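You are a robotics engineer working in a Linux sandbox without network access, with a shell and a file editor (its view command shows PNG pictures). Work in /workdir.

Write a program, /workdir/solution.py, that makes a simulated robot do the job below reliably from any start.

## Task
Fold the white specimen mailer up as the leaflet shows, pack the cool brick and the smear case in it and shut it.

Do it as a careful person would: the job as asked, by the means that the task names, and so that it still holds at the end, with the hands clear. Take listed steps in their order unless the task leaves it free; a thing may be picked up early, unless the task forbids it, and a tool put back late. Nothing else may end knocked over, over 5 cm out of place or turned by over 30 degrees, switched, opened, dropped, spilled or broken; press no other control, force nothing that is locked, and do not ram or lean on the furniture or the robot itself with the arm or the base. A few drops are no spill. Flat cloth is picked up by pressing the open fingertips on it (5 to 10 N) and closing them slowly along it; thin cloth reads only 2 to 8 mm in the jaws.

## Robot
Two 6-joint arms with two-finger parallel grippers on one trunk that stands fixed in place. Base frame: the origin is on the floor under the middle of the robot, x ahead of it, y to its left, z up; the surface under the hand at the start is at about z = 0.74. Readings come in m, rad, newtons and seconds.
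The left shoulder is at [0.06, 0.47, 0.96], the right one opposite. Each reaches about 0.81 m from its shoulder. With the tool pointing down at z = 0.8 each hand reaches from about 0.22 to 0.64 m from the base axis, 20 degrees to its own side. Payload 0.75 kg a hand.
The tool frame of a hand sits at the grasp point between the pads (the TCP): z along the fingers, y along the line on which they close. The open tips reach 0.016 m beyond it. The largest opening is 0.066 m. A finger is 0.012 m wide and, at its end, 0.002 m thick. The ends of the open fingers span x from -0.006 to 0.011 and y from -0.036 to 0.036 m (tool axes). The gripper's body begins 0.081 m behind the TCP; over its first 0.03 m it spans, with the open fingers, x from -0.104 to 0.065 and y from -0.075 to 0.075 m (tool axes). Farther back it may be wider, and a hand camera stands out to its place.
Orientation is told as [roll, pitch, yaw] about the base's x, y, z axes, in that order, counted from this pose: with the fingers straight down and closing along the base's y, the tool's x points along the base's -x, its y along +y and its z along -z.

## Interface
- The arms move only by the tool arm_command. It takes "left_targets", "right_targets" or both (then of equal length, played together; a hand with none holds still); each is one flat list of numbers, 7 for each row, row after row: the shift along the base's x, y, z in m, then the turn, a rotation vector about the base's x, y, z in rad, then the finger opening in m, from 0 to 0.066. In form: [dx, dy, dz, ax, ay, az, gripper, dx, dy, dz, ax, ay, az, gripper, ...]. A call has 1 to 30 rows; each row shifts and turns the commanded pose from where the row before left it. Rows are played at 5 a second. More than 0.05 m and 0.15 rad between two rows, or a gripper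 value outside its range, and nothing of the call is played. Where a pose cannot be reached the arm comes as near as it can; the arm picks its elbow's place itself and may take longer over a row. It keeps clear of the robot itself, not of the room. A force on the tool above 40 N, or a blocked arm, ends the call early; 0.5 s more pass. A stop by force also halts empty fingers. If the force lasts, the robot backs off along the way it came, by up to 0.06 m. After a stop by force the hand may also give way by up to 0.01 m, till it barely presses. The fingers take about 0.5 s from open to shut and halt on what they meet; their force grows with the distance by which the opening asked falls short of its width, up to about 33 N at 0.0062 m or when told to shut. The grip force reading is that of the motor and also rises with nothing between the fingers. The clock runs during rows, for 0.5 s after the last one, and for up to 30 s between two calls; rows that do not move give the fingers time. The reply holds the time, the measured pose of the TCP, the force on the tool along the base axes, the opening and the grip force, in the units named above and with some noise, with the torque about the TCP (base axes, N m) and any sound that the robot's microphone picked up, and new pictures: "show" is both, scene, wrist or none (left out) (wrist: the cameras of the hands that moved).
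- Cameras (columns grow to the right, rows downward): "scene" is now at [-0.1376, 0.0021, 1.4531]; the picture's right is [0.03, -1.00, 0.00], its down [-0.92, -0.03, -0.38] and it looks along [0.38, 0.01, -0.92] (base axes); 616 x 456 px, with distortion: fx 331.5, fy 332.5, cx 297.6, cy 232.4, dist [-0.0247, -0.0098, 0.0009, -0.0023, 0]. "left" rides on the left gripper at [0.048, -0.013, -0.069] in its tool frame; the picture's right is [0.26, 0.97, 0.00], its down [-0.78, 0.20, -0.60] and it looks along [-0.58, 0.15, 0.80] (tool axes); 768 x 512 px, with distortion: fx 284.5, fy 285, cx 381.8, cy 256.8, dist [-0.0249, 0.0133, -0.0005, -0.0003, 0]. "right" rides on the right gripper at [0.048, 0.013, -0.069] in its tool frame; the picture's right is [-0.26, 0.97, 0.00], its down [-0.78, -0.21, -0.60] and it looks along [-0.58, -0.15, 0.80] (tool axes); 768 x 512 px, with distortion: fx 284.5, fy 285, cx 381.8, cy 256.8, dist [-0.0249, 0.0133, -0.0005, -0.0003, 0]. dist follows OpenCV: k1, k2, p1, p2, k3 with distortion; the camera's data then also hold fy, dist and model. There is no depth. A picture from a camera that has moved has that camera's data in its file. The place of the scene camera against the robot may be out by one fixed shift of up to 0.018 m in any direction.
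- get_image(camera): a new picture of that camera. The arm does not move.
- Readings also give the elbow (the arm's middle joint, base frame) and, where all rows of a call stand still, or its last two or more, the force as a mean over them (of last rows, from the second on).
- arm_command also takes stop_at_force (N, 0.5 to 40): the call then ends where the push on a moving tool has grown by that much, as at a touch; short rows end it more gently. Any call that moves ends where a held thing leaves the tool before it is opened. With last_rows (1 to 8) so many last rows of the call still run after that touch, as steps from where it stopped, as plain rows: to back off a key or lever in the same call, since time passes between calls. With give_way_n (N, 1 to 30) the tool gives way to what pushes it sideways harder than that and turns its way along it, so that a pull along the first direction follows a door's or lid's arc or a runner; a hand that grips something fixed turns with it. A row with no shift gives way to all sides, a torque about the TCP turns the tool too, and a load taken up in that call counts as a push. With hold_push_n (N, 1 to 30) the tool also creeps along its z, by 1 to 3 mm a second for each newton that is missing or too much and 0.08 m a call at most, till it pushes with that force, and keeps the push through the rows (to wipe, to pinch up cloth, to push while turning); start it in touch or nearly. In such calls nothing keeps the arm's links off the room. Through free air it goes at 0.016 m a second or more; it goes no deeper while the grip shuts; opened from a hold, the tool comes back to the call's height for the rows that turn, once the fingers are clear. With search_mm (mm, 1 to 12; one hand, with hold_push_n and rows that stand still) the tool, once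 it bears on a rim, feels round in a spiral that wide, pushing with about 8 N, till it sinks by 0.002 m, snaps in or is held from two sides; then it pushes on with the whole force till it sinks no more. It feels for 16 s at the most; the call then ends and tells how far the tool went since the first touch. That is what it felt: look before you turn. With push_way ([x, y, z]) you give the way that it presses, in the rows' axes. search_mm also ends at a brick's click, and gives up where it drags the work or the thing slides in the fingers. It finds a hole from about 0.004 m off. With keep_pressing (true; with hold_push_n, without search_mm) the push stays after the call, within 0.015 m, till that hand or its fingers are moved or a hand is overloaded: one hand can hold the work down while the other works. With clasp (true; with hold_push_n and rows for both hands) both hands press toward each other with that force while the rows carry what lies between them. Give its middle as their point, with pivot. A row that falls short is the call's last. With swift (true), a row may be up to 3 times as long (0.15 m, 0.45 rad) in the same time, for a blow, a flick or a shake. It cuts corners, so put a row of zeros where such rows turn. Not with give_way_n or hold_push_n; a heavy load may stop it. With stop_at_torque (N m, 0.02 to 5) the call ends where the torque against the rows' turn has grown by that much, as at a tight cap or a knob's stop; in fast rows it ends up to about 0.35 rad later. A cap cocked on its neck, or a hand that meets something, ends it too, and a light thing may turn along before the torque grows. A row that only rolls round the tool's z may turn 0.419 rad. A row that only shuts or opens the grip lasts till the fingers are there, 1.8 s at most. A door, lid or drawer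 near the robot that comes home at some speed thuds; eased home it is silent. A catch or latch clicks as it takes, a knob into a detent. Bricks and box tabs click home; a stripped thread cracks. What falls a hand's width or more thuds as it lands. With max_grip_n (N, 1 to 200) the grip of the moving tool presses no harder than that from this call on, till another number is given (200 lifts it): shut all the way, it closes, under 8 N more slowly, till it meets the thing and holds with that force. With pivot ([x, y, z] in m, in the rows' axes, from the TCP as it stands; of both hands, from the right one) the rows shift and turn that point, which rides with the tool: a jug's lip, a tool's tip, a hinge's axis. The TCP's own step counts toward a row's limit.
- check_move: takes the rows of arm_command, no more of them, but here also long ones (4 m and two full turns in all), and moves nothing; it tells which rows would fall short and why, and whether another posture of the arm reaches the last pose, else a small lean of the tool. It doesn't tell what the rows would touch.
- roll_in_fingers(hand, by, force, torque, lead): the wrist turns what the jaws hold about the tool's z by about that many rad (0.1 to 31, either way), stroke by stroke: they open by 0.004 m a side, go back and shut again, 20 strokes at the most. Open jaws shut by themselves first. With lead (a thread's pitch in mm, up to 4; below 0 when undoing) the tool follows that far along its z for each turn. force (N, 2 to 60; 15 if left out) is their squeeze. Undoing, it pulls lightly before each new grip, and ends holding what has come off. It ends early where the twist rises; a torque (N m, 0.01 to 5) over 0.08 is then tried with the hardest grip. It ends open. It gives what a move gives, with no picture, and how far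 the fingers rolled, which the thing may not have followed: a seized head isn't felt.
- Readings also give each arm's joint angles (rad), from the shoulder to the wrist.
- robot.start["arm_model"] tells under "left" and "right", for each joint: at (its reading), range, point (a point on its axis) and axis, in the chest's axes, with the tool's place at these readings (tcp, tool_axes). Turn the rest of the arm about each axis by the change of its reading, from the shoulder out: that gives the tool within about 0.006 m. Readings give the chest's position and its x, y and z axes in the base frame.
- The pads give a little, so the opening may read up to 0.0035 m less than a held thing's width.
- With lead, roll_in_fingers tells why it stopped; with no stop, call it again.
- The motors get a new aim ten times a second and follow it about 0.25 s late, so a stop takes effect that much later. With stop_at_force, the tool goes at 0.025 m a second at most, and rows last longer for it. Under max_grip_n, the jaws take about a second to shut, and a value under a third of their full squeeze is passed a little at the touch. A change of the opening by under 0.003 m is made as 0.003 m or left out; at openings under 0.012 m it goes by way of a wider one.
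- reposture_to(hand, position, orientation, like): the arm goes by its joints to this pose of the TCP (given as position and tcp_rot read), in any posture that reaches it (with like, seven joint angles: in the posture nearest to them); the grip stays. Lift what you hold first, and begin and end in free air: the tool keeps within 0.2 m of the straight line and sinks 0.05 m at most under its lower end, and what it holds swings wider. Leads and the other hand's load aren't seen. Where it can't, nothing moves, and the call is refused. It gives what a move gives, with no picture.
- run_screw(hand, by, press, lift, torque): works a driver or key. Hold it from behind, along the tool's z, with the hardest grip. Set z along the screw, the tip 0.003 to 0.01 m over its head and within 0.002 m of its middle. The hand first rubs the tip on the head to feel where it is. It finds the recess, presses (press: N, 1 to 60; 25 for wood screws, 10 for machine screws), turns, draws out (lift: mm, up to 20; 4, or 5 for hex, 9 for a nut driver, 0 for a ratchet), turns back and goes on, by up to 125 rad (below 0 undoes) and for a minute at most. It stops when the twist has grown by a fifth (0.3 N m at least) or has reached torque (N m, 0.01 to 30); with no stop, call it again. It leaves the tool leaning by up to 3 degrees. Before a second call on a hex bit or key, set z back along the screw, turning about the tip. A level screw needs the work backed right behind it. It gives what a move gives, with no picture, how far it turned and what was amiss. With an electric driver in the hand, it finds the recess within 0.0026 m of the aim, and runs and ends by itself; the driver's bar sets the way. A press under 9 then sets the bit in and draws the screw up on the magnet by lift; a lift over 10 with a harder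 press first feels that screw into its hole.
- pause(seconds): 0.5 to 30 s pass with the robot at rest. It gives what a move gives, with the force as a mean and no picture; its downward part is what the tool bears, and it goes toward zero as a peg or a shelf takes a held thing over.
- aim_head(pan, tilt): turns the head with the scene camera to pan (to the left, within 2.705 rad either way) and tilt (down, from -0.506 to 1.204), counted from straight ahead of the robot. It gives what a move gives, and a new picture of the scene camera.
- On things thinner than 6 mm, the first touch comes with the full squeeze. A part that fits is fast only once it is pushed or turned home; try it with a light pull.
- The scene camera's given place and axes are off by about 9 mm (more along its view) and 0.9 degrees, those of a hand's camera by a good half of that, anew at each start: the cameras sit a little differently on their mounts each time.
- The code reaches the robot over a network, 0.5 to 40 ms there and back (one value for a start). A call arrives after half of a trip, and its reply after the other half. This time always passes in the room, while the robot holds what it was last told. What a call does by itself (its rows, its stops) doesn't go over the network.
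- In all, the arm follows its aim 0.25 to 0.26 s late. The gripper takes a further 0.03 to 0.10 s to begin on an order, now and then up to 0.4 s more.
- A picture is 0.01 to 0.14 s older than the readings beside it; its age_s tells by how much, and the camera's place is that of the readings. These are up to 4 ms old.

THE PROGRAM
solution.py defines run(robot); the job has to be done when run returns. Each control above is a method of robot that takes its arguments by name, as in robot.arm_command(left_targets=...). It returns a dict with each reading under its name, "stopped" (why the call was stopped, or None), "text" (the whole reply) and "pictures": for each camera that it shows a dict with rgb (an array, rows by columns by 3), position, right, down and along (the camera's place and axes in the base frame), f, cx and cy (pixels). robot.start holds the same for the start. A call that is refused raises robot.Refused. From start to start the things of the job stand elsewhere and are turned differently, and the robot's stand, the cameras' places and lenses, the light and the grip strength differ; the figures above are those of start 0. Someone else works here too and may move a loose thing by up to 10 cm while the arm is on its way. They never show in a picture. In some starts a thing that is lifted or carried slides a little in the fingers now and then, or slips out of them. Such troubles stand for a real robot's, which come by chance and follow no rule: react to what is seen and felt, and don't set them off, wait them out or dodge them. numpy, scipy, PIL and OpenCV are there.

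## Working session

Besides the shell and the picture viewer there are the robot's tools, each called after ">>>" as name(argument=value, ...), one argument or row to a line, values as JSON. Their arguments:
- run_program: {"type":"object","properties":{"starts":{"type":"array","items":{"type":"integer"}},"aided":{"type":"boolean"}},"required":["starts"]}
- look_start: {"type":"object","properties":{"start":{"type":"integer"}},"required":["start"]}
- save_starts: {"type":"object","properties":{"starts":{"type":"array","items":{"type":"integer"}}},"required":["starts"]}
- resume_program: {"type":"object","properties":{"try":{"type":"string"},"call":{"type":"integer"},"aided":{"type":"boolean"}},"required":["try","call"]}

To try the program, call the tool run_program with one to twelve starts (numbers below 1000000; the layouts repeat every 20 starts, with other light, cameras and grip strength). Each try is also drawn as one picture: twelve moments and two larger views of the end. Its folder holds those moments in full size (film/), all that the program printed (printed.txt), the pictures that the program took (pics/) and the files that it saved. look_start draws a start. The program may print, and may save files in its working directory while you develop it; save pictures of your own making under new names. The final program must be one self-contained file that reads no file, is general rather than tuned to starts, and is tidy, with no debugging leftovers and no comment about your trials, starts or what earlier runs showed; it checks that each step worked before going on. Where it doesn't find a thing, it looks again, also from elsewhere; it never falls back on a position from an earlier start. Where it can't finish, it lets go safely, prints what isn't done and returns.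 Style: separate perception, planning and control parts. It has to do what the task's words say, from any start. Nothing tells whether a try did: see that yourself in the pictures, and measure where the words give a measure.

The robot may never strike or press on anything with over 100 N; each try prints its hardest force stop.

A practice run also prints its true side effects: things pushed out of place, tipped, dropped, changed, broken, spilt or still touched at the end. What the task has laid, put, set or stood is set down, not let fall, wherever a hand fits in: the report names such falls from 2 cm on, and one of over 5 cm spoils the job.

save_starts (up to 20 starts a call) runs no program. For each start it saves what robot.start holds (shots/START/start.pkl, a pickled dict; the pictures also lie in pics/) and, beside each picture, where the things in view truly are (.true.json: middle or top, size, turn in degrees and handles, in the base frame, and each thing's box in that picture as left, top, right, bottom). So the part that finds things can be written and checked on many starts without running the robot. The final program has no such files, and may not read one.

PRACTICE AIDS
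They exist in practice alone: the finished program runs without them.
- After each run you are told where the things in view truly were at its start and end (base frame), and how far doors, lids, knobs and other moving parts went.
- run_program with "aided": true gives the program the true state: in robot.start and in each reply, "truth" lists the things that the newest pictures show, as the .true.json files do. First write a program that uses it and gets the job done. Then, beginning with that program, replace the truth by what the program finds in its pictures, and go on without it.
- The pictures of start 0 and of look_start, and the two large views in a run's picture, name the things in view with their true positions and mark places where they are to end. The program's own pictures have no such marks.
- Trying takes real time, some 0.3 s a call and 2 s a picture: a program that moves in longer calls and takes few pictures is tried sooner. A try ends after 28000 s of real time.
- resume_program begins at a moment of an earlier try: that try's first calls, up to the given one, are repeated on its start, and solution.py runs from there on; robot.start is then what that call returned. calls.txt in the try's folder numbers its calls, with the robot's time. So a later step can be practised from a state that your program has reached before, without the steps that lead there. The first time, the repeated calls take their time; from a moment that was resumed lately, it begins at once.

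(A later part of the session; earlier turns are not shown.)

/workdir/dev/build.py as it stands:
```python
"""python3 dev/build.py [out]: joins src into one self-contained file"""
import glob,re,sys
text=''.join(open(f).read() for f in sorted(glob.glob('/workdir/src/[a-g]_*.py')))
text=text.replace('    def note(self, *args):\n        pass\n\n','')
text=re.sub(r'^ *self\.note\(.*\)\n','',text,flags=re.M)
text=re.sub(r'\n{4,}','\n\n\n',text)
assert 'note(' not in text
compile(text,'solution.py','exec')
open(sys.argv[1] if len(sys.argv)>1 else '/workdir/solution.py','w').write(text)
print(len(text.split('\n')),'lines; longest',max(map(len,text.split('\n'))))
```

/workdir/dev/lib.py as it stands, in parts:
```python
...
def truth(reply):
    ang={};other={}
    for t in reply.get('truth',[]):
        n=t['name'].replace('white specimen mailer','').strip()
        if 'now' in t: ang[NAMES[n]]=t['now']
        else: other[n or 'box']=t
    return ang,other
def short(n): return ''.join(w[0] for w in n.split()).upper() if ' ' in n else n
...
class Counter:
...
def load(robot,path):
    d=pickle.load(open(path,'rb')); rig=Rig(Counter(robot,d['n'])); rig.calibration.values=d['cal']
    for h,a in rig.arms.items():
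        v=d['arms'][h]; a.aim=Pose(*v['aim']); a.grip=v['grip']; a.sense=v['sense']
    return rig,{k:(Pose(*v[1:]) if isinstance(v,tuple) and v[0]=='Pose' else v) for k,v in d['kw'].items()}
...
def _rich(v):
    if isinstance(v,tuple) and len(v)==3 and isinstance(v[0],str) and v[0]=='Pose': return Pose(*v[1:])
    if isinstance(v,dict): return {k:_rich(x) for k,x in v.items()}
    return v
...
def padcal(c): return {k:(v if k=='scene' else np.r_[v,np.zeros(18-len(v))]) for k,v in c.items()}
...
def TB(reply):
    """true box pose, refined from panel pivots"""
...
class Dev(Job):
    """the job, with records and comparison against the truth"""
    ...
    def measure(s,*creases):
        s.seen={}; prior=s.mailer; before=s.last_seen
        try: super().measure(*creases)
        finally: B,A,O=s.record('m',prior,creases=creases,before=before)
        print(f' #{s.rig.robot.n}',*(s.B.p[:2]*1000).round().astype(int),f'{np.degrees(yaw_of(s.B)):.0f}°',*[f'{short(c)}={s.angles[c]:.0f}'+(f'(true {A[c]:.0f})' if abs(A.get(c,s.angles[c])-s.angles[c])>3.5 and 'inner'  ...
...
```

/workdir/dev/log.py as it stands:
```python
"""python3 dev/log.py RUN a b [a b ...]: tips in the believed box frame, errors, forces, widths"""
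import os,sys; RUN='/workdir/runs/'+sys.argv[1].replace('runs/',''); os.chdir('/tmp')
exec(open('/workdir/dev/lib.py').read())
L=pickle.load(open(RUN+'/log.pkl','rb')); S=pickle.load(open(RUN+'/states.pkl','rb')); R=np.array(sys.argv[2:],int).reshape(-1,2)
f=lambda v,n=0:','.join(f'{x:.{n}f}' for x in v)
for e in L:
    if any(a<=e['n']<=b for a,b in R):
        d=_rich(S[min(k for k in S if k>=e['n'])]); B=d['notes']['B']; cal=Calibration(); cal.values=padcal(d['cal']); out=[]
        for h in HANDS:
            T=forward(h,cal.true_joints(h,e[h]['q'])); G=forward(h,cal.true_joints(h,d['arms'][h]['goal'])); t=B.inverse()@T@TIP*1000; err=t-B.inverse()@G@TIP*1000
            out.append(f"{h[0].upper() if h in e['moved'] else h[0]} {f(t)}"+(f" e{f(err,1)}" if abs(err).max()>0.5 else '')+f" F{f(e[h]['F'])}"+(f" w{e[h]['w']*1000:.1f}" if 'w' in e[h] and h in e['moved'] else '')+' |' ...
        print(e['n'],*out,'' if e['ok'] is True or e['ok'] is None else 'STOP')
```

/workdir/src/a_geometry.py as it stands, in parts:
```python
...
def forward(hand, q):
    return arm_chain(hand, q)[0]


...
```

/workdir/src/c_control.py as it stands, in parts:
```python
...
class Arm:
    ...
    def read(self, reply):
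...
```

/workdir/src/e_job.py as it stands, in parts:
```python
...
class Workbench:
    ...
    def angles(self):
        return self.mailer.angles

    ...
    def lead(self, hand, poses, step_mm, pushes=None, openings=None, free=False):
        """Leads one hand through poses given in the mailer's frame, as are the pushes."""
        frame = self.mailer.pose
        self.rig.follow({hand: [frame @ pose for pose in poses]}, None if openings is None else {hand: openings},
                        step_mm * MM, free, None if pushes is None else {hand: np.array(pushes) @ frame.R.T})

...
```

>>> run_program(
  starts=[513,514,515],
  aided=true,
)

```text
start 513: the program ran to its end; ended at 1538 s after 656 calls; force stops 0; side effects: none; picture: runs/132_start513/film.png
truly, at the start (base frame, m): white specimen mailer middle [0.358, 0.034, 0.741], turned -66.0 degrees; cool brick middle [0.367, 0.351, 0.748], turned 105.0 degrees; white specimen mailer inside top [0.361, 0.036, 0.743], turned -66.0 degrees; smear case middle [0.52, -0.235, 0.748], turned 52.0 degrees; white specimen mailer right front ear middle [0.329, -0.11, 0.741], turned to -0.0 degrees (shut 90.0, open 0.0); white specimen mailer right outer wall middle [0.409, -0.083, 0.741], turned to -0.0 degrees (shut 90.0, open 0.0); white specimen mailer right wall top middle [0.422, -0.112, 0.741], turned to 0.0 degrees (shut 90.0, open 0.0); white specimen mailer front wall middle [0.28, 0.0, 0.741], turned to 0.0 degrees (shut 90.0, open 0.0); white specimen mailer right inner wall middle [0.435, -0.141, 0.741], turned to 0.0 degrees (shut 90.0, open 0.0); white specimen mailer right back ear middle [0.483, -0.042, 0.741], turned to 0.0 degrees (shut 90.0, open 0.0); white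 specimen mailer left outer wall middle [0.306, 0.151, 0.741], turned to -0.0 degrees (shut 90.0, open 0.0); white specimen mailer left wall top middle [0.293, 0.18, 0.741], turned to 0.0 degrees (shut 90.0, open 0.0); white specimen mailer back wall middle [0.436, 0.069, 0.741], turned to -0.0 degrees (shut 90.0, open 0.0); white specimen mailer left back ear middle [0.386, 0.178, 0.741], turned to 0.0 degrees (shut 90.0, open 0.0); white specimen mailer left inner wall middle [0.28, 0.209, 0.741], turned to 0.0 degrees (shut 90.0, open 0.0); white specimen mailer left front ear middle [0.232, 0.11, 0.741], turned to -0.0 degrees (shut 90.0, open 0.0)
truly, at the end (base frame, m): white specimen mailer middle [0.392, -0.002, 0.741], turned -91.0 degrees; white specimen mailer right wall top middle [0.39, -0.098, 0.8], turned to 90.5 degrees (shut 90.0, open 0.0); white specimen mailer left wall top middle [0.393, 0.093, 0.799], turned to 92.5 degrees (shut 90.0, open 0.0); white specimen mailer left front ear middle [0.361, 0.093, 0.77], turned to 89.5 degrees (shut 90.0, open 0.0); white specimen mailer right outer wall middle [0.39, -0.101, 0.771], turned to 89.5 degrees (shut 90.0, open 0.0); white specimen mailer left outer wall middle [0.393, 0.096, 0.771], turned to 89.5 degrees (shut 90.0, open 0.0); white specimen mailer right inner wall middle [0.391, -0.094, 0.771], turned to 88.8 degrees (shut 90.0, open 0.0); white specimen mailer left inner wall middle [0.393, 0.089, 0.771], turned to 86.8 degrees (shut 90.0, open 0.0); white specimen mailer right lid wing middle [0.391, -0.088, 0.776], turned to 92.6 degrees (shut 90.0, open 0.0); white specimen mailer left lid wing middle [0.393, 0.083, 0.776], turned to 93.3 degrees (shut 90.0, open 0.0)
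truly, parts that move: white specimen mailer right front ear turns from 90 (shut) to 0 (open) degrees: -0 at the start, -31.2 to 152.1 on the way, 89.5 at the end; white specimen mailer right outer wall turns from 90 (shut) to 0 (open) degrees: -0 at the start, -0 to 90.5 on the way, 89.5 at the end; white specimen mailer right wall top turns from 90 (shut) to 0 (open) degrees: 0 at the start, 0 to 98.9 on the way, 90.5 at the end; white specimen mailer front wall turns from 90 (shut) to 0 (open) degrees: 0 at the start, 0 to 149.5 on the way, 89.1 at the end; white specimen mailer right inner wall turns from 90 (shut) to 0 (open) degrees: 0 at the start, 0 to 109.9 on the way, 88.8 at the end; white specimen mailer right back ear turns from 90 (shut) to 0 (open) degrees: 0 at the start, -53.1 to 152.7 on the way, 89.5 at the end; white specimen mailer left outer wall turns from 90 (shut) to 0 (open) degrees: -0 at the start, -4.5 to 90.5 on the way, 89.5 at the end; white specimen mailer left wall top turns from 90 (shut) to 0 (open) degrees: 0 at the start, -0.3 to 99.7 on the way, 92.5 at the end
@334 make right wall AGAIN; @352 make right wall AGAIN; @383 make right wall AGAIN; @414 make left wall AGAIN; @432 make left wall AGAIN; @463 make left wall AGAIN; Setback while trying to pack the cool brick: the cool brick is not in the jaws; @487 pack cool brick AGAIN; DONE

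start 514: the program ran to its end; ended at 1363 s after 576 calls; force stops 0; side effects: none; picture: runs/132_start514/film.png
truly, at the start (base frame, m): white specimen mailer middle [0.302, 0.115, 0.741], turned -104.0 degrees; cool brick middle [0.361, 0.418, 0.748], turned -9.0 degrees; white specimen mailer inside top [0.306, 0.114, 0.743], turned -104.0 degrees; smear case middle [0.296, -0.358, 0.748], turned -58.0 degrees; white specimen mailer right back ear middle [0.356, -0.021, 0.741], turned to 0.0 degrees (shut 90.0, open 0.0); white specimen mailer right outer wall middle [0.272, -0.009, 0.741], turned to -0.0 degrees (shut 90.0, open 0.0); white specimen mailer right wall top middle [0.264, -0.04, 0.741], turned to 0.0 degrees (shut 90.0, open 0.0); white specimen mailer right lid wing middle [0.442, -0.03, 0.741], turned to 0.0 degrees (shut 90.0, open 0.0); white specimen mailer right inner wall middle [0.257, -0.071, 0.741], turned to 0.0 degrees (shut 90.0, open 0.0); white specimen mailer back wall middle [0.385, 0.095, 0.741], turned to -0.0 degrees (shut 90.0, open 0.0); white specimen mailer lid middle [0.467, 0.076, 0.741], turned to -0.0 degrees (shut 90.0, open 0.0); white specimen mailer front wall middle [0.219, 0.135, 0.741], turned to 0.0 degrees (shut 90.0, open 0.0); white specimen mailer tuck flap middle [0.545, 0.057, 0.741], turned to -0.0 degrees (shut 90.0, open 0.0); white specimen mailer left inner wall middle [0.347, 0.302, 0.741], turned to 0.0 degrees (shut 90.0, open 0.0); white specimen mailer left wall top middle [0.339, 0.271, 0.741], turned to 0.0 degrees (shut 90.0, open 0.0); white specimen mailer left back ear middle [0.412, 0.212, 0.741], turned to 0.0 degrees (shut 90.0, open 0.0)
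truly, at the end (base frame, m): white specimen mailer middle [0.39, -0.007, 0.741], turned -92.0 degrees; white specimen mailer right wall top middle [0.387, -0.102, 0.799], turned to 91.1 degrees (shut 90.0, open 0.0); white specimen mailer left wall top middle [0.393, 0.088, 0.799], turned to 92.3 degrees (shut 90.0, open 0.0); white specimen mailer right outer wall middle [0.387, -0.106, 0.771], turned to 89.5 degrees (shut 90.0, open 0.0); white specimen mailer right inner wall middle [0.387, -0.099, 0.771], turned to 88.2 degrees (shut 90.0, open 0.0); white specimen mailer left front ear middle [0.361, 0.089, 0.769], turned to 89.5 degrees (shut 90.0, open 0.0); white specimen mailer right lid wing middle [0.388, -0.093, 0.776], turned to 93.5 degrees (shut 90.0, open 0.0); white specimen mailer left outer wall middle [0.393, 0.091, 0.771], turned to 89.5 degrees (shut 90.0, open 0.0); white specimen mailer left inner wall middle [0.393, 0.084, 0.771], turned to 87.0 degrees (shut 90.0, open 0.0); white specimen mailer left lid wing middle [0.393, 0.078, 0.776], turned to 93.6 degrees (shut 90.0, open 0.0)
truly, parts that move: white specimen mailer right back ear turns from 90 (shut) to 0 (open) degrees: 0 at the start, -54.7 to 152.6 on the way, 89.5 at the end; white specimen mailer right outer wall turns from 90 (shut) to 0 (open) degrees: -0 at the start, -0 to 90.5 on the way, 89.5 at the end; white specimen mailer right wall top turns from 90 (shut) to 0 (open) degrees: 0 at the start, 0 to 98.7 on the way, 91.1 at the end; white specimen mailer right lid wing turns from 90 (shut) to 0 (open) degrees: 0 at the start, -4.4 to 158.6 on the way, 93.5 at the end; white specimen mailer right inner wall turns from 90 (shut) to 0 (open) degrees: 0 at the start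, -0.1 to 110.5 on the way, 88.2 at the end; white specimen mailer back wall turns from 90 (shut) to 0 (open) degrees: -0 at the start, -0 to 91.3 on the way, 91 at the end; white specimen mailer lid turns from 90 (shut) to 0 (open) degrees: -0 at the start, -55.4 to 91.5 on the way, 91.5 at the end; white specimen mailer front wall turns from 90 (shut) to 0 (open) degrees: 0 at the start, 0 to 147.5 on the way, 89.4 at the end
@274 make right wall AGAIN; @292 make right wall AGAIN; @323 make right wall AGAIN; @354 make left wall AGAIN; @372 make left wall AGAIN; @403 make left wall AGAIN; DONE

start 515: the program ran to its end; ended at 1450 s after 618 calls; force stops 0; side effects: none; picture: runs/132_start515/film.png
truly, at the start (base frame, m): white specimen mailer middle [0.341, -0.029, 0.741], turned -115.0 degrees; cool brick middle [0.514, 0.294, 0.748], turned -173.0 degrees; white specimen mailer inside top [0.344, -0.031, 0.743], turned -115.0 degrees; smear case middle [0.393, -0.319, 0.748], turned 136.0 degrees; white specimen mailer left front ear middle [0.316, 0.115, 0.741], turned to -0.0 degrees (shut 90.0, open 0.0); white specimen mailer left outer wall middle [0.395, 0.086, 0.741], turned to -0.0 degrees (shut 90.0, open 0.0); white specimen mailer left wall top middle [0.409, 0.115, 0.741], turned to 0.0 degrees (shut 90.0, open 0.0); white specimen mailer left inner wall middle [0.423, 0.144, 0.741], turned to 0.0 degrees (shut 90.0, open 0.0); white specimen mailer front wall middle [0.264, 0.007, 0.741], turned to 0.0 degrees (shut 90.0, open 0.0); white specimen mailer left back ear middle [0.468, 0.043, 0.741], turned to 0.0 degrees (shut 90.0, open 0.0); white specimen mailer right wall top middle [0.272, -0.174, 0.741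], turned to 0.0 degrees (shut 90.0, open 0.0); white specimen mailer right outer wall middle [0.286, -0.145, 0.741], turned to -0.0 degrees (shut 90.0, open 0.0); white specimen mailer right inner wall middle [0.258, -0.202, 0.741], turned to 0.0 degrees (shut 90.0, open 0.0); white specimen mailer right back ear middle [0.365, -0.174, 0.741], turned to 0.0 degrees (shut 90.0, open 0.0); white specimen mailer back wall middle [0.418, -0.066, 0.741], turned to -0.0 degrees (shut 90.0, open 0.0); white specimen mailer right front ear middle [0.213, -0.101, 0.741], turned to -0.0 degrees (shut 90.0, open 0.0)
truly, at the end (base frame, m): white specimen mailer middle [0.395, -0.002, 0.741], turned -90.0 degrees; white specimen mailer right wall top middle [0.395, -0.097, 0.799], turned to 91.8 degrees (shut 90.0, open 0.0); white specimen mailer left wall top middle [0.395, 0.093, 0.799], turned to 91.3 degrees (shut 90.0, open 0.0); white specimen mailer left front ear middle [0.363, 0.093, 0.77], turned to 89.5 degrees (shut 90.0, open 0.0); white specimen mailer right outer wall middle [0.395, -0.101, 0.771], turned to 89.5 degrees (shut 90.0, open 0.0); white specimen mailer left outer wall middle [0.395, 0.096, 0.771], turned to 89.5 degrees (shut 90.0, open 0.0); white specimen mailer right inner wall middle [0.395, -0.094, 0.771], turned to 87.5 degrees (shut 90.0, open 0.0); white specimen mailer right lid wing middle [0.395, -0.089, 0.776], turned to 90.8 degrees (shut 90.0, open 0.0); white specimen mailer left inner wall middle [0.395, 0.089, 0.771], turned to 88.0 degrees (shut 90.0, open 0.0); white specimen mailer left lid wing middle [0.396, 0.084, 0.776], turned to 93.5 degrees (shut 90.0, open 0.0)
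truly, parts that move: white specimen mailer left front ear turns from 90 (shut) to 0 (open) degrees: -0 at the start, -26.1 to 151.2 on the way, 89.5 at the end; white specimen mailer left outer wall turns from 90 (shut) to 0 (open) degrees: -0 at the start, -2.2 to 90.4 on the way, 89.5 at the end; white specimen mailer left wall top turns from 90 (shut) to 0 (open) degrees: 0 at the start, -0.4 to 99.1 on the way, 91.3 at the end; white specimen mailer left inner wall turns from 90 (shut) to 0 (open) degrees: 0 at the start, 0 to 108.8 on the way, 88 at the end; white specimen mailer front wall turns from 90 (shut) to 0 (open) degrees: 0 at the start, 0 to 147.7 on the way, 89.1 at the end; white specimen mailer left back ear turns from 90 (shut) to 0 (open) degrees: 0 at the start, -52.6 to 148.4 on the way, 89.5 at the end; white specimen mailer right wall top turns from 90 (shut) to 0 (open) degrees: 0 at the start, 0 to 99.7 on the way, 91.8 at the end; white specimen mailer right outer wall turns from 90 (shut) to 0 (open) degrees: -0 at the start, -0 to 90.5 on the way, 89.5 at the end
@319 make right wall AGAIN; @337 make right wall AGAIN; @371 make right wall AGAIN; @401 make left wall AGAIN; @419 make left wall AGAIN; @450 make left wall AGAIN; DONE
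```

```bash
cd /workdir; python3 dev/build.py; ls runs/131_start514/pics | grep png | tr '\n' ' '; echo; cat runs/131_start514/printed.txt | head -20; python3 dev/log.py 132_start514 0 400 | head -40; cat dev/vt.py; cat dev/rec.py; cat dev/probe.py
```

```text
2449 lines; longest 130
000_left.png 000_right.png 000_scene.png 004_scene.png 006_scene.png 009_left.png 013_left.png 016_left.png 020_left.png 023_left.png 027_left.png 030_left.png 035_right.png 039_right.png 042_right.png 046_right.png 049_right.png 053_right.png 056_right.png 060_scene.png 061_scene.png 062_scene.png 066_scene.png 076_scene.png 077_left.png 078_right.png 080_scene.png 083_scene.png 084_right.png 097_scene.png 098_right.png 118_scene.png 119_left.png 120_right.png 124_scene.png 133_scene.png 134_left.png 135_right.png 138_scene.png 158_scene.png 159_left.png 160_right.png 163_scene.png 187_scene.png 188_left.png 189_right.png 192_scene.png 200_scene.png 201_left.png 202_right.png 204_scene.png 220_scene.png 221_left.png 222_right.png 225_scene.png 245_scene.png 246_left.png 247_right.png 249_scene.png 262_scene.png 263_left.png 264_right.png 266_scene.png 279_scene.png 280_left.png 281_right.png 283_scene.png 296_scene.png 297_left.png 298_right.png 300_scene.png 313_scene.png 314_left.png 315_right.png 
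Not done: could not fold the left ears in, nor what comes after it.
"""python3 dev/vt.py 'glob' [draw]: test the tracker on recorded measurements"""
import sys,time
exec(open('/workdir/dev/rec.py').read())
rows=[]
for f in sorted(glob.glob('/workdir/runs/'+sys.argv[1]+'*.pkl')):
    d=rec(f); V=[d['views'][c] for c in ('scene','left','right') if c in d['views']]; t=time.time()
    C=[c for c in d['creases'] if not c.endswith('top')]; m0=Mailer(d['prior']['pose'],d['prior']['angles'])
    m,cert=track_mailer(V,shape_guesses(m0,d.get('before') or {**m0.angles,'lid':-30,'tuck':63}),C)
    print(f[14:-4],((m.pose.p-d['B'].p)[:2]*1000).round(1),np.degrees(yaw_of(m.pose)-yaw_of(d['B'])).round(1),*[f"{short(c)}={m.angles[c]:.0f}"+(f"({m.angles[c]-d['A'][c]:+.1f})" if c in d['A'] else '') for c in C],'|',round(cert,2),*[round(Edges(v,m).share_found(),2) for v in V],f'{time.time()-t:.1f}s') if d['B'] else print(f[14:-4],(m.pose.p*1000).round(),*[f"{short(c)}={m.angles[c]:.0f}" for c in C],round(cert,2))
    if len(sys.argv)>2: rows.append(np.hstack([overlay(V[0],m,3)[3*125:3*125+512,3*200:3*400]]+[overlay(v,m)[::-1,::-1] for v in V[1:]]))
if rows: cv2.imwrite('/tmp/a.png',cv2.resize(np.vstack(rows[:4]),None,fx=0.8,fy=0.8,interpolation=cv2.INTER_AREA))
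import os; os.chdir('/tmp')
exec(open('/workdir/dev/lib.py').read())
def rec(path):
    d=_rich(pickle.load(open(path if path[0]=='/' else glob.glob('/workdir/runs/'+path+'*.pkl')[0],'rb'))); cal=Calibration(); cal.values=padcal(d["cal"]); d['views']={}
    for c,p in d['pics'].items():
        p=dict(p,rgb=cv2.imdecode(p['rgb'],1)[...,::-1].copy()); a=d['arms'].get(c)
        v=View(c,p,a['joints'],a['reading']) if a else View(c,p); v.pose=v.expected=cal.camera_pose(v); d['views'][c]=v
        v.hands={h:(forward(h,cal.true_joints(h,a['joints'])),a['width']) for h,a in d['arms'].items()}
    return d

def overlay(v,m,zoom=1,radius=2):
    im=cv2.resize(v.raw[...,::-1],None,fx=zoom,fy=zoom,interpolation=cv2.INTER_CUBIC); e=Edges(v,m); off,ok=e.search(radius)
    for p,k,l in zip(e.pixels,ok,e.line): cv2.circle(im,tuple(np.int32(((p+0.5)*zoom-0.5)*16)),20,((255,0,255) if l else (0,255,0)) if k else (0,0,255),-1,cv2.LINE_AA,4)
    return im
exec(open('/workdir/dev/lib.py').read())
def run(robot):
    A={};O={}; ims=[]; B=None
    for c in ('scene','left','right'):
        r=robot.get_image(camera=c); a,o=truth(r); A.update(a); O.update(o)
        if 'box' in o and B is None: B=TB(r)
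        im=np.asarray(r['pictures'][c]['rgb'])[...,::-1]
        ims.append(cv2.resize(im[130:290,230:410],(576,512),interpolation=cv2.INTER_CUBIC) if c=='scene' else im[::-1,::-1])
    cv2.imwrite('probe.png',np.hstack(ims))
    print({short(k):v for k,v in A.items()}); print('box',B.p*1000,np.degrees(yaw_of(B)))
    s=robot.start
    for n in ('cool brick','smear case'):
        if n in O: print(n,(B.inverse()@np.array(O[n]['centre'])*1000).round(),O[n].get('yaw'),O[n].get('tilt'))
    for h in HANDS:
        T=Pose(s[h+'_position'],Rotation.from_euler('xyz',s[h+'_tcp_rot']).as_matrix()@FINGERS_DOWN)
        print(h,'tip',(B.inverse()@T@TIP)*1000,'F',s[h+'_contact_force'],'w',s[h+'_width'],'gf',s[h+'_grip_force'])
    print(s['stopped'])Traceback (most recent call last):
  File "/workdir/dev/log.py", line 10, in <module>
    T=forward(h,cal.true_joints(h,e[h]['q'])); G=forward(h,cal.true_joints(h,d['arms'][h]['goal'])); t=B.inverse()@T@TIP*1000; err=t-B.inverse()@G@TIP*1000
                                                                                                       ^^^^^^^^^
AttributeError: 'NoneType' object has no attribute 'inverse'
```

```bash
cd /workdir; cat src/c_control.py; sed -n 1,120p src/b_perception.py
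```

```text
# ======================================================================================
# Control
# ======================================================================================

MOVING_JOINTS = [0, 1, 3, 4, 5, 6]
MOST_ROWS = 30


class Arm:
    """One soft arm: where it is, what it was last told, and how far its joints trail their command."""

    SAG = np.array([0, 2.6, 2.0, 0, 3.0, 0]) * 1e-3            # rad for each N m of weight
    DRAG = np.array([2.5, 3.2, 4.0, 2.6, 3.6, 3.2]) * 1e-3     # rad, against the joint's motion
    STIFFNESS = np.array([60.0, 260, 210, 30, 60, 10])         # N m for each rad
    GIVE = 0.2                                                 # share of the strain that the joints really move
    DRAG_BY_LOAD = np.array([0, 1.4, 1.05, 0, 0, 0]) * 1e-3

    def __init__(self, hand, reply):
        self.hand = hand
        self.read(reply)
        self.aim = self.reading
        self.grip = OPEN
        self.sense = np.zeros(6)
        self.restart()

    def read(self, reply):
        def value(name):
            return np.array(reply[f"{self.hand}_{name}"], float)

        self.reading = Pose(value("position"), Rotation.from_euler("xyz", value("tcp_rot")).as_matrix() @ FINGERS_DOWN)
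        coarse = value("joint angles")[MOVING_JOINTS]
        off = forward(self.hand, coarse)
        error = np.r_[(self.reading.p - off.p) / 0.1e-3, vec_rot(self.reading.R @ off.R.T) / 0.5e-3]
        slopes = jacobian(self.hand, coarse) / np.array([0.1e-3] * 3 + [0.5e-3] * 3)[:, None]
        self.joints = coarse + np.linalg.solve(slopes.T @ slopes + np.eye(6) / 1.5e-3 ** 2, slopes.T @ error)
        self.width, self.force = float(value("width")), value("contact_force")

    def lead(self, q, sense):
        """How far the command must be ahead of joint angles q that are moving in that sense."""
        load = weight_torques(self.hand, q)
        return -self.SAG * load + (self.DRAG + self.DRAG_BY_LOAD * np.abs(load)) * sense

    def softness(self):
        """How far the fingertips sink for each newton of a downward push that nothing bears."""
        return (jacobian(self.hand, self.joints, TIP)[2] ** 2 / self.STIFFNESS).sum()

    def commands(self, joint_path, pushes):
        """The aims that make the joints follow the path while the fingertips push with the given forces."""
        aims = []
        self.travel = np.zeros(6)
        self.holding &= np.allclose(joint_path[-1], self.goal, atol=1e-4)
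        for q, push in zip(joint_path, pushes):
            strain = jacobian(self.hand, q, TIP)[:3].T @ push / self.STIFFNESS
            moved = q + self.GIVE * strain - self.turning_point
            going = (np.abs(moved) > 1.2e-3) | (moved * self.sense > 0)
            sense = np.where(going, np.sign(moved), self.sense)
            self.travel = np.where(sense == self.sense, self.travel, 0) + np.abs(moved) * going
            self.turning_point, self.sense = self.turning_point + moved * going, sense
            aims.append(forward(self.hand, q + self.lead(q, self.sense) + strain))
            self.goal, self.push = q, np.array(push, float)
        return aims

    def restart(self):
        """Plans the next move from where the arm is, not from where it was sent."""
        self.goal, self.turning_point, self.push, self.holding = self.joints, self.joints, np.zeros(3), False

    def halt(self):
        """After a stop the command is the pose then measured, under which the arm has since sagged."""
        load = weight_torques(self.hand, self.joints)
        sagged = np.maximum(self.SAG * np.abs(load) - 0.5 * (self.DRAG + self.DRAG_BY_LOAD * np.abs(load)), 0)
        self.aim = forward(self.hand, self.joints - np.sign(load) * sagged)

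    def learn(self):
        """After a move through free air, corrects the record of the command by where the arm came to rest."""
        told = inverse(self.hand, self.aim, self.joints)
        implied = self.joints + self.lead(self.joints, self.sense)
        if told is None or abs(self.joints[4]) < 0.15:
            self.aim = self.aim.toward(forward(self.hand, implied), 0.5)
        else:
            missed = implied - told
            trust = np.where((self.travel > 6e-3) | (np.abs(missed) > 0.012), 0.85, 0.4)
            self.aim = forward(self.hand, told + trust * missed)
        self.restart()


class Rig:
    """The robot's two arms and its cameras, in true coordinates."""

    def __init__(self, robot):
        self.robot = robot
        self.reply = robot.start
        self.calibration = Calibration()
        self.arms = {hand: Arm(hand, robot.start) for hand in HANDS}
        self.sounds = []

    def take(self, reply):
        self.reply = reply
        for heard in re.findall(r"heard: (.*)", reply["text"]):
            self.sounds += heard.split(", ")
        for arm in self.arms.values():
            arm.read(reply)

    def joints(self, hand):
        return self.calibration.true_joints(hand, self.arms[hand].joints)

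    def tool(self, hand):
        return forward(hand, self.joints(hand))

    def goal(self, hand):
        return forward(hand, self.calibration.true_joints(hand, self.arms[hand].goal))

    def look(self, camera):
        picture = self.robot.get_image(camera=camera)["pictures"][camera]
        arm = self.arms.get(camera)
        view = View(camera, picture, arm.joints, arm.reading) if arm else View(camera, picture)
        view.pose = view.expected = self.calibration.camera_pose(view)
        view.hands = {hand: (self.tool(hand), self.arms[hand].width) for hand in HANDS}
        return view

    def solve_path(self, hand, poses):
        path, q = [], self.joints(hand)
        for pose in poses:
            q = inverse(hand, pose, q)
            if q is None or joint_margin(self.calibration.read_joints(hand, q)) < 0.02:
                raise Setback(f"the {hand} hand cannot reach {np.round(pose.p, 3)}")
            path.append(q)
        return path

    def play(self, joint_paths, grips=None, free=True, pushes=None, **options):
        """Plays paths of true joint angles, one entry a row; `grips` holds an opening or one for each row."""
        count = max(len(path) for path in joint_paths.values())
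        rows = {}
        for hand, path in joint_paths.items():
            arm = self.arms[hand]
            path = [self.calibration.read_joints(hand, q) for q in path]
            grip = np.atleast_1d((grips or {}).get(hand, arm.grip))
            aims = arm.commands(path, np.broadcast_to((pushes or {}).get(hand, np.zeros(3)), (len(path), 3)))
            rows[hand] = [(aims[min(k, len(aims) - 1)], grip[min(k, len(grip) - 1)]) for k in range(count)]
        self.run_rows(rows, options)
        if free:
            for hand in joint_paths:
                self.arms[hand].learn()

    def run_rows(self, rows, options):
        """Sends rows of (aim, opening), going on after stops that mean no harm."""
        stops = 0
        while len(next(iter(rows.values()))):
            rows = self.within_limits(rows)
            count = len(next(iter(rows.values())))
            resting = {hand: [(arm.aim, arm.grip)] * count for hand, arm in self.arms.items() if hand not in rows}
            before = {hand: arm.reading for hand, arm in self.arms.items()}
            played = MOST_ROWS
            trouble = self.send({hand: part[:played] for hand, part in rows.items()}, options)
            if trouble:
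                stop = re.search(r"row (\d+) \((left|right) hand\)", trouble)
                stops += 1 if "held thing left" in trouble else 4
                if stop is None or stops > 12 or not self.harmless(trouble, stop.group(2), before):
                    for arm in self.arms.values():
                        arm.restart()
                    raise Setback(trouble.split(";")[0])
                played, rows = int(stop.group(1)) - 1, {**rows, **resting}
            rows = {hand: part[played:] for hand, part in rows.items()}

    def harmless(self, trouble, hand, before):
        """Whether a stop came of card slipping between the jaws, or of a jolt to a hand that only holds the work down."""
        arm = self.arms[hand]
        jolt = "force on the tool" in trouble and arm.holding and arm.reading.near(before[hand], 4 * MM, 0.03)
        return jolt or "held thing left" in trouble

    def within_limits(self, rows):
        """Splits rows that are too long for the robot."""
        split = {hand: [] for hand in rows}
        before = {hand: self.arms[hand].aim for hand in rows}
        for step in zip(*rows.values()):
            step = dict(zip(rows, step))
            parts = max(int(np.max(np.divide(before[hand].gap(aim), (0.048, 0.145)))) + 1
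                        for hand, (aim, _) in step.items())
            for hand, (aim, grip) in step.items():
                split[hand] += [(before[hand].toward(aim, (k + 1) / parts), grip) for k in range(parts)]
                before[hand] = aim
        return split

    def send(self, rows, options):
        """Sends one call's rows, and gives the reason if they were not played as asked."""
        targets, last = {}, {}
        for hand, part in rows.items():
            flat, before = [], self.arms[hand].aim
            for aim, grip in part:
                flat += [*(aim.p - before.p), *vec_rot(aim.R @ before.R.T), np.clip(grip, 0, OPEN)]
                before = aim
            targets[f"{hand}_targets"], last[hand] = [float(x) for x in flat], (before, float(flat[-1]))
        try:
            self.take(self.robot.arm_command(show="none", **targets, **options))
        except self.robot.Refused as refusal:
            return f"a move was refused: {refusal}"
        for hand in rows:
            self.arms[hand].aim, self.arms[hand].grip = last[hand]
        short = [hand for hand in rows if f"{hand} hand out of reach" in self.reply["text"]]
        for hand in HANDS if self.reply["stopped"] else short:
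            self.arms[hand].halt()
        return self.reply["stopped"] or (f"the {short[0]} hand fell short" if short else None)

    def follow(self, paths, grips=None, step=4 * MM, free=False, pushes=None, **options):
        """Leads the hands in straight lines through their lists of poses, in step with each other.

        `grips` and `pushes` hold one value for a hand, or one for each of its poses.
        """
        count = max(len(path) for path in paths.values())

        def padded(values):
            return list(values) + [values[-1]] * (count - len(values))

        knots = {hand: [(self.goal(hand), self.arms[hand].grip, self.arms[hand].push)] + list(zip(
            padded(path), padded(np.atleast_1d((grips or {}).get(hand, self.arms[hand].grip))),
            padded(np.reshape((pushes or {}).get(hand, np.zeros(3)), (-1, 3))))) for hand, path in paths.items()}
        dense = {hand: [] for hand in paths}
        for k in range(count):
            parts = max(int(np.max(np.divide(own[k][0].gap(own[k + 1][0]), (step, min(0.13, 9 * step))))) + 1
                        for own in knots.values())
            for hand, own in knots.items():
                (pose, grip, push), (next_pose, next_grip, next_push) = own[k:k + 2]
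                dense[hand] += [(pose.toward(next_pose, s), grip + s * (next_grip - grip), push + s * (next_push - push))
                                for s in np.arange(1, parts + 1) / parts]
        self.play({hand: self.solve_path(hand, [row[0] for row in rows]) for hand, rows in dense.items()},
                  {hand: [row[1] for row in rows] for hand, rows in dense.items()}, free,
                  {hand: [row[2] for row in rows] for hand, rows in dense.items()}, **options)

    def swing(self, hand, joint_path, openings):
        """Swings a hand through free air along a path of joint angles, easing into its end."""
        tail = [joint_path[-2] + share * (joint_path[-1] - joint_path[-2]) for share in (0.7, 1.0)]
        self.play({hand: joint_path[1:-1] + tail}, {hand: openings})

    def grip(self, openings, rows=3, **options):
        self.run_rows({hand: [(self.arms[hand].aim, width)] * rows for hand, width in openings.items()}, options)


# ======================================================================================
# Perception
# ======================================================================================

class View:
    """One picture with its lens, and the pose of its camera as read and as now believed."""

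    def __init__(self, camera, picture, joints=None, tool=None):
        self.camera, self.joints = camera, joints
        self.focal = np.array([picture["f"], picture.get("fy", picture["f"])], float)
        self.centre = np.array([picture["cx"], picture["cy"]], float)
        self.dist = np.array(picture.get("dist", np.zeros(5)), float)
        axes = np.array([picture["right"], picture["down"], picture["along"]], float).T
        self.read = Pose(picture["position"], Rotation.from_matrix(axes).as_matrix())
        self.mount = None if tool is None else tool.inverse() @ self.read
        self.pose = self.expected = self.read
        self.hands = {}
        self.raw = np.asarray(picture["rgb"])

    @cached_property
    def rgb(self):
        return cv2.GaussianBlur(self.raw.astype(np.float32), (0, 0), 0.7)

    @cached_property
    def tints(self):
        """The warmth of the table and of white card in this picture."""
        spots = np.mgrid[0.2:0.65:60j, -0.45:0.45:120j, TABLE_Z:TABLE_Z:1j].reshape(3, -1).T
        colours = sample(self.rgb, self.project(spots)[None])[0]
        return tints(colours)

    def whiteness(self, rgb):
        """The brightness of card; it falls to nothing on the blue table and on brown cut edges."""
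        table, card = np.exp(self.tints)
        red, blue = rgb[..., 0], rgb[..., 2]
        return np.maximum(np.minimum((red - table * blue) / max(card - table, 0.15), 2 * blue - red / card), 0)

    def shows(self, points):
        """Which points are in the picture, and behind neither the robot's deck nor a hand."""
        pixels, local = self.project(points), self.pose.inverse() @ points
        seen = ((pixels > 8) & (pixels < np.array(self.raw.shape[1::-1]) - 8)).all(1)
        seen &= np.linalg.norm(local[:, :2], axis=1) < 1.7 * local[:, 2]
        rays = points - self.pose.p
        if self.camera == "scene":
            seen &= self.pose.p[2] + rays[:, 2] * (PLATFORM_FRONT - 0.01 - self.pose.p[0]) / rays[:, 0] > PLATFORM_TOP - 0.01
        for hand, (tool, opening) in self.hands.items():
            eye, local = tool.inverse() @ self.expected.p, tool.inverse() @ points
            for solid in hand_solids(hand, round(opening / MM)):
                seen &= ~solid.hides(eye, local)
        return seen

    def project(self, points, pose=None):
        pose = pose or self.pose
        local = (points - pose.p) @ pose.R
        depth = np.maximum(local[..., 2], 1e-3)
        x, y = local[..., 0] / depth, local[..., 1] / depth
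        k1, k2, p1, p2, k3 = self.dist
        r2 = np.minimum(x * x + y * y, 3.0)
        radial = 1 + r2 * (k1 + r2 * (k2 + r2 * k3))
        bent = np.stack([x * radial + 2 * p1 * x * y + p2 * (r2 + 2 * x * x),
                         y * radial + p1 * (r2 + 2 * y * y) + 2 * p2 * x * y], -1)
        return bent * self.focal + self.centre

    def top_view(self, frame, us, vs, height):
        """The picture as laid on a plane of `frame`; rows run along u, columns along v."""
        u, v = np.meshgrid(us, vs, indexing="ij")
        return sample(self.rgb, self.project(frame @ np.stack([u, v, np.full_like(u, height)], -1)))


def sample(image, pixels):
    grid = np.clip(pixels, -50, 5000).astype(np.float32)
    return cv2.remap(image, grid[..., 0], grid[..., 1], cv2.INTER_LINEAR, borderMode=cv2.BORDER_CONSTANT)


def warmth(rgb):
    """Red against blue: about 0 on card, clearly negative on the table, whatever the shade."""
    return np.log((rgb[..., 0] + 6) / (rgb[..., 2] + 6))


def tints(rgb):
    """The warmth of the table and of card, among colours that hold both."""
    grey, warm = rgb.mean(-1), warmth(rgb)
    lit = grey >= 0.42 * np.percentile(grey, 97)
    return np.percentile(warm[lit], 25), np.median(warm[rgb[..., 0] >= np.percentile(rgb[..., 0], 97)])


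def card_or_table(rgb):
    """+1 where a top view shows card, -1 where it shows the table, 0 elsewhere."""
    grey, warm = rgb.mean(-1), warmth(rgb)
    lit = grey > 0.42 * np.percentile(grey, 97)
    if lit.sum() < 50:
        return np.zeros(grey.shape, np.float32)
    cold, white = np.percentile(warm[lit], 15), np.median(warm[rgb[..., 0] >= np.percentile(rgb[..., 0], 96)])
    split = (cold + white) / 2
    return (lit * np.where(warm > split, 1.0 * (warm < white + 0.2), -1.0)).astype(np.float32)


def match_blank(view, frame, reach, turns, scales=(1.0,)):
    """Best match of the flat blank's shape near `frame`: (score, shift u, shift v, turn, scale)."""
    cell, half = 4 * MM, 0.32
    grid = np.arange(-half - reach, half + reach, cell)
    seen = card_or_table(view.top_view(frame, grid, grid, CARD))
    size = int(2 * half / cell)
    best = (-np.inf,)
    for scale in scales:
        for turn in turns:
            shape = np.zeros((size, size), np.uint8)
            for panel in PANELS.values():
                corners = (panel.outline @ rot_z(turn)[:2, :2].T * scale + half) / cell
                cv2.fillPoly(shape, [np.round(corners[:, ::-1] * 16).astype(np.int32)], 1, shift=4)
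            template = 2 * shape.astype(np.float32) - cv2.dilate(shape, np.ones((11, 11), np.uint8))
            _, top, _, (column, row) = cv2.minMaxLoc(cv2.matchTemplate(seen, template, cv2.TM_CCORR))
            score = top / np.abs(template).sum() * scale
            if score > best[0]:
                best = (score, row * cell - reach, column * cell - reach, turn, scale)
    return best


def rim_samples(step=4 * MM):
```

```bash
cd /workdir; cat >> dev/lib.py <<'EOF'
def adopt(robot,sibling,call):
    """a Dev at a resumed moment of a built run: calibration from a sibling run of the same start, the mailer from the truth"""
    S=pickle.load(open(f'/workdir/runs/{sibling}/states.pkl','rb')); rig=Rig(Counter(robot,call)); rig.calibration.values=padcal(_rich(S[max(S)])['cal'])
    A=dict.fromkeys(CREASES,0.0); B=None
    for c in ('scene','left','right'):
        r=robot.get_image(camera=c); rig.robot.n+=1; a,o=truth(r); A.update(a)
        if 'box' in o and B is None: B=TB(r)
    for h,a in rig.arms.items():
        a.grip=a.width; a.aim=forward(h,a.joints+a.lead(a.joints,a.sense))
    NOTES.update(B=B,A=A); print({short(k):v for k,v in A.items()}); return Dev(rig)
EOF
cat > solution.py <<'EOF'
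exec(open('/workdir/dev/lib.py').read())
def run(robot):
    d=adopt(robot,'132_start514',244)
    d.angles.update({'left back ear':90,'left front ear':90})
    d.measure('left back ear','left front ear',*WALLS)
EOF
python3 - <<'EOF'
import cv2,numpy as np
R='/workdir/runs/131_start514/pics/'
rows=[]
for n in (245,313):
    s=cv2.imread(R+f'{n}_scene.png'); l=cv2.imread(R+f'{n+1}_left.png'); r=cv2.imread(R+f'{n+2}_right.png')
    rows.append(np.hstack([cv2.resize(s[130:290,220:400],(576,512),interpolation=cv2.INTER_CUBIC),l[::-1,::-1],r[::-1,::-1]]))
cv2.imwrite('/tmp/a.png',cv2.resize(np.vstack(rows),None,fx=0.8,fy=0.8,interpolation=cv2.INTER_AREA))
EOF
cat runs/132_start514/full.txt | cut -c1-400 | head -14
```

```text
@0 find mailer: 14 strains max 0.8
@51 find cool brick:
@52 find smear case:
@53 crease back wall: z -0.5 -1.1, #66 308 27 -16°; z 0.4, #72 309 26 -16° back=0 lid=-0; z -0.3, #83 308 27 -16° back=6 lid=-2; #100 308 28 -15° back=36 lid=1;
@100 crease front wall: z -0.0 -1.0, #112 404 3 -1°; z 0.3, #134 402 3 -3° front=34 back=36 lid=2;
@134 fold back wall up: z -0.1, #161 396 3 -5° front=34 back=86 lid=-29 LBE=-28 RBE=-27;
@161 fold front wall up: z -0.2 -1.0, #173 402 0 -0°; z -0.2, #192 404 0 0° front=87 back=85 lid=-29 LFE=-11 LBE=-28 RFE=-11 RBE=-28;
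@192 fold left ears in: z -0.7, #214 404 0 0° front=78 back=79 lid=-30 LFE=88 LBE=91;
@214 fold right ears in: z 0.3, #236 404 0 0° front=79 back=81 lid=-30 RFE=90 RBE=90;
@236 stand walls upright: z -0.3, #256 405 0 0° front=88 back=87 lid=-29;
@256 make right wall: z 0.4, z -0.2, #274 405 -1 0° front=88 back=87 lid=-30 RO=-2 RI=14;
@274 make right wall AGAIN: z 0.4, #292 406 -1 0° front=87 back=87 lid=-30 RO=47 RI=14;
@292 make right wall AGAIN: z 0.4, squared 88/98/34 F17, half 89/98/58 F3, gripped 90/68/110 F0, <316 click, click> #323 409 4 1° front=87 back=88 lid=-31 RO=90 RI=103;
```

View /tmp/a.png

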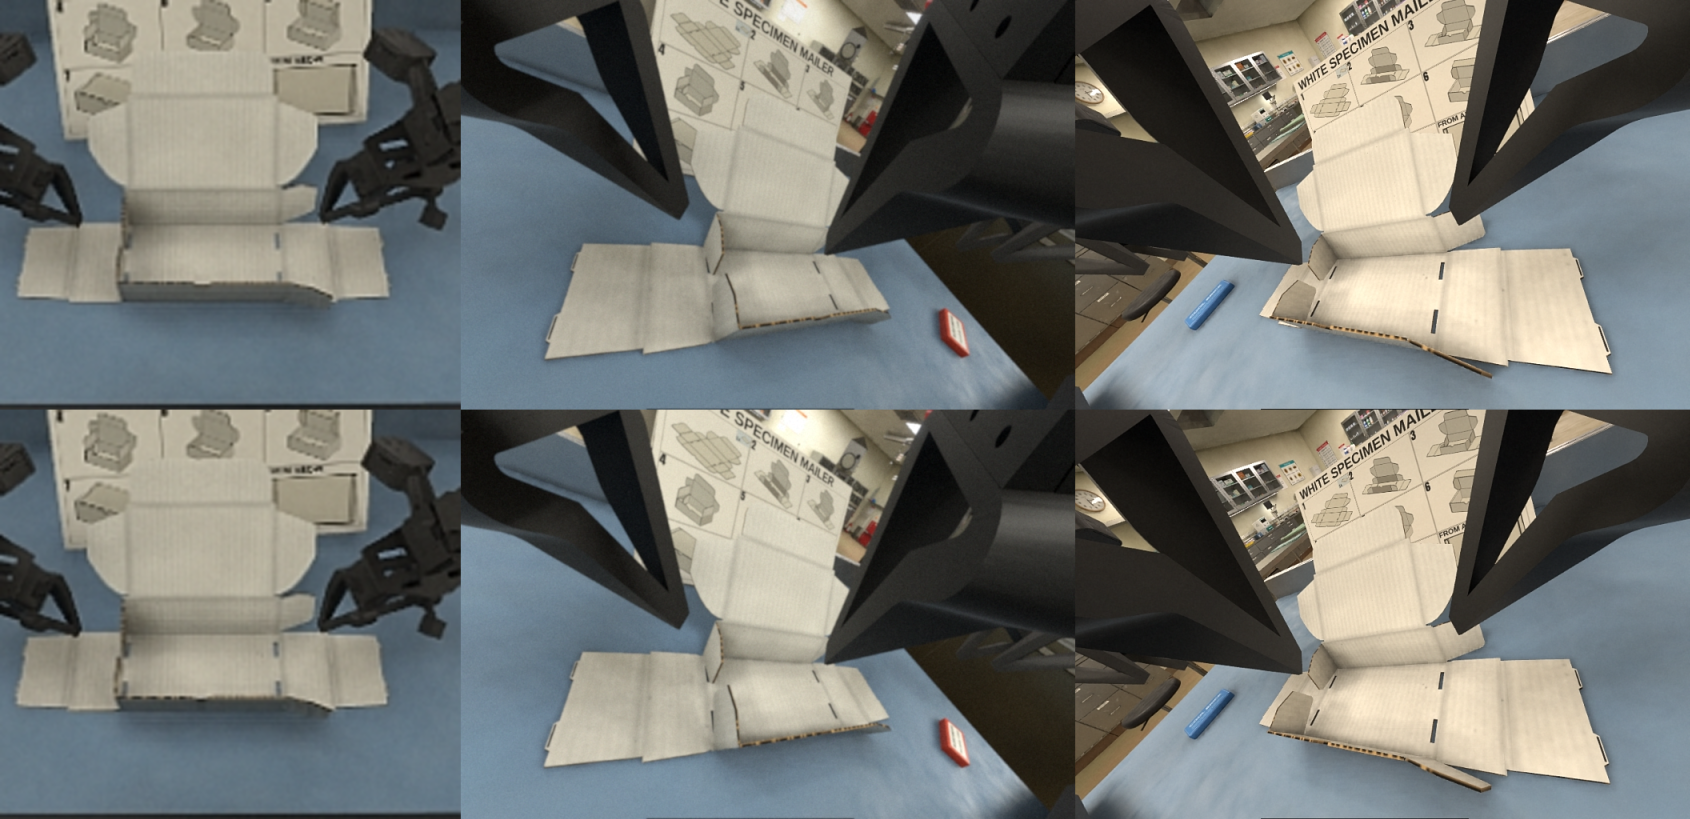

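>>> resume_program(
  try="131_start514",
  call=244,
  aided=true,
)

```text
start 514: the program ran to its end; ended at 617 s after 5 calls; force stops 0; side effects: none; picture: runs/133_start514/film.png
truly, at the start (base frame, m): white specimen mailer middle [0.302, 0.115, 0.741], turned -104.0 degrees; cool brick middle [0.361, 0.418, 0.748], turned -9.0 degrees; white specimen mailer inside top [0.306, 0.114, 0.743], turned -104.0 degrees; smear case middle [0.296, -0.358, 0.748], turned -58.0 degrees; white specimen mailer right back ear middle [0.356, -0.021, 0.741], turned to 0.0 degrees (shut 90.0, open 0.0); white specimen mailer right outer wall middle [0.272, -0.009, 0.741], turned to -0.0 degrees (shut 90.0, open 0.0); white specimen mailer right wall top middle [0.264, -0.04, 0.741], turned to 0.0 degrees (shut 90.0, open 0.0); white specimen mailer right lid wing middle [0.442, -0.03, 0.741], turned to 0.0 degrees (shut 90.0, open 0.0); white specimen mailer right inner wall middle [0.257, -0.071, 0.741], turned to 0.0 degrees (shut 90.0, open 0.0); white specimen mailer back wall middle [0.385, 0.095, 0.741], turned to -0.0 degrees (shut 90.0, open 0.0); white specimen mailer lid middle [0.467, 0.076, 0.741], turned to -0.0 degrees (shut 90.0, open 0.0); white specimen mailer front wall middle [0.219, 0.135, 0.741], turned to 0.0 degrees (shut 90.0, open 0.0); white specimen mailer tuck flap middle [0.545, 0.057, 0.741], turned to -0.0 degrees (shut 90.0, open 0.0); white specimen mailer left inner wall middle [0.347, 0.302, 0.741], turned to 0.0 degrees (shut 90.0, open 0.0); white specimen mailer left wall top middle [0.339, 0.271, 0.741], turned to 0.0 degrees (shut 90.0, open 0.0); white specimen mailer left back ear middle [0.412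, 0.212, 0.741], turned to 0.0 degrees (shut 90.0, open 0.0)
truly, at the end (base frame, m): white specimen mailer middle [0.405, 0.0, 0.742], turned -90.0 degrees; cool brick middle [0.361, 0.418, 0.748], turned -9.0 degrees; white specimen mailer inside top [0.409, 0.0, 0.743], turned -90.0 degrees; smear case middle [0.296, -0.358, 0.748], turned -58.0 degrees; white specimen mailer right outer wall middle [0.405, -0.127, 0.741], turned to -0.0 degrees (shut 90.0, open 0.0); white specimen mailer right wall top middle [0.405, -0.16, 0.742], turned to 0.2 degrees (shut 90.0, open 0.0); white specimen mailer right front ear middle [0.335, -0.119, 0.766], turned to -11.7 degrees (shut 90.0, open 0.0); white specimen mailer right inner wall middle [0.405, -0.191, 0.742], turned to -0.0 degrees (shut 90.0, open 0.0); white specimen mailer right back ear middle [0.477, -0.117, 0.767], turned to -27.2 degrees (shut 90.0, open 0.0); white specimen mailer right lid wing middle [0.508, -0.108, 0.841], turned to -1.3 degrees (shut 90.0, open 0.0); white specimen mailer front wall middle [0.34, 0.0, 0.769], turned to 72.6 degrees (shut 90.0, open 0.0); white specimen mailer back wall middle [0.467, 0.0, 0.77], turned to 79.9 degrees (shut 90.0, open 0.0); white specimen mailer left front ear middle [0.364, 0.095, 0.775], turned to 90.2 degrees (shut 90.0, open 0.0); white specimen mailer lid middle [0.507, 0.0, 0.841], turned to -30.1 degrees (shut 90.0, open 0.0); white specimen mailer left back ear middle [0.442, 0.094, 0.773], turned to 91.7 degrees (shut 90.0, open 0.0); white specimen mailer left lid wing middle [0.508, 0.108, 0.841], turned to -0.0 degrees (shut 90.0, open 0.0)
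truly, parts that move: white specimen mailer right back ear turns from 90 (shut) to 0 (open) degrees: 0 at the start, -57.3 to 0 on the way, -27.2 at the end; white specimen mailer right outer wall turns from 90 (shut) to 0 (open) degrees: -0 at the start, -0 to 2.3 on the way, -0 at the end; white specimen mailer right wall top turns from 90 (shut) to 0 (open) degrees: 0 at the start, 0 to 0.2 on the way, 0.2 at the end; white specimen mailer right lid wing turns from 90 (shut) to 0 (open) degrees: 0 at the start, -4.7 to 10.5 on the way, -1.3 at the end; white specimen mailer right inner wall turns from 90 (shut) to 0 (open) degrees: 0 at the start, 0 to 0 on the way, -0 at the end; white specimen mailer back wall turns from 90 (shut) to 0 (open) degrees: -0 at the start, -0 to 90.7 on the way, 79.9 at the end; white specimen mailer lid turns from 90 (shut) to 0 (open) degrees: -0 at the start, -66.9 to 12.3 on the way, -30.1 at the end; white specimen mailer front wall turns from 90 (shut) to 0 (open) degrees: 0 at the start, 0 to 148.1 on the way, 72.6 at the end
{'front': 72.6, 'back': 79.9, 'lid': -30.1, 'tuck': 0.0, 'LFE': 90.2, 'LBE': 91.7, 'LW': -0.0, 'LO': 0.0, 'LT': 0.0, 'LI': 0.0, 'RFE': -11.7, 'RBE': -27.2, 'RW': -1.3, 'RO': -0.0, 'RT': 0.2, 'RI': -0.0}
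 #249 407 1 0° front=73 back=79 lid=-30 LFE=-3(true 90) LBE=91 c0.82;
```

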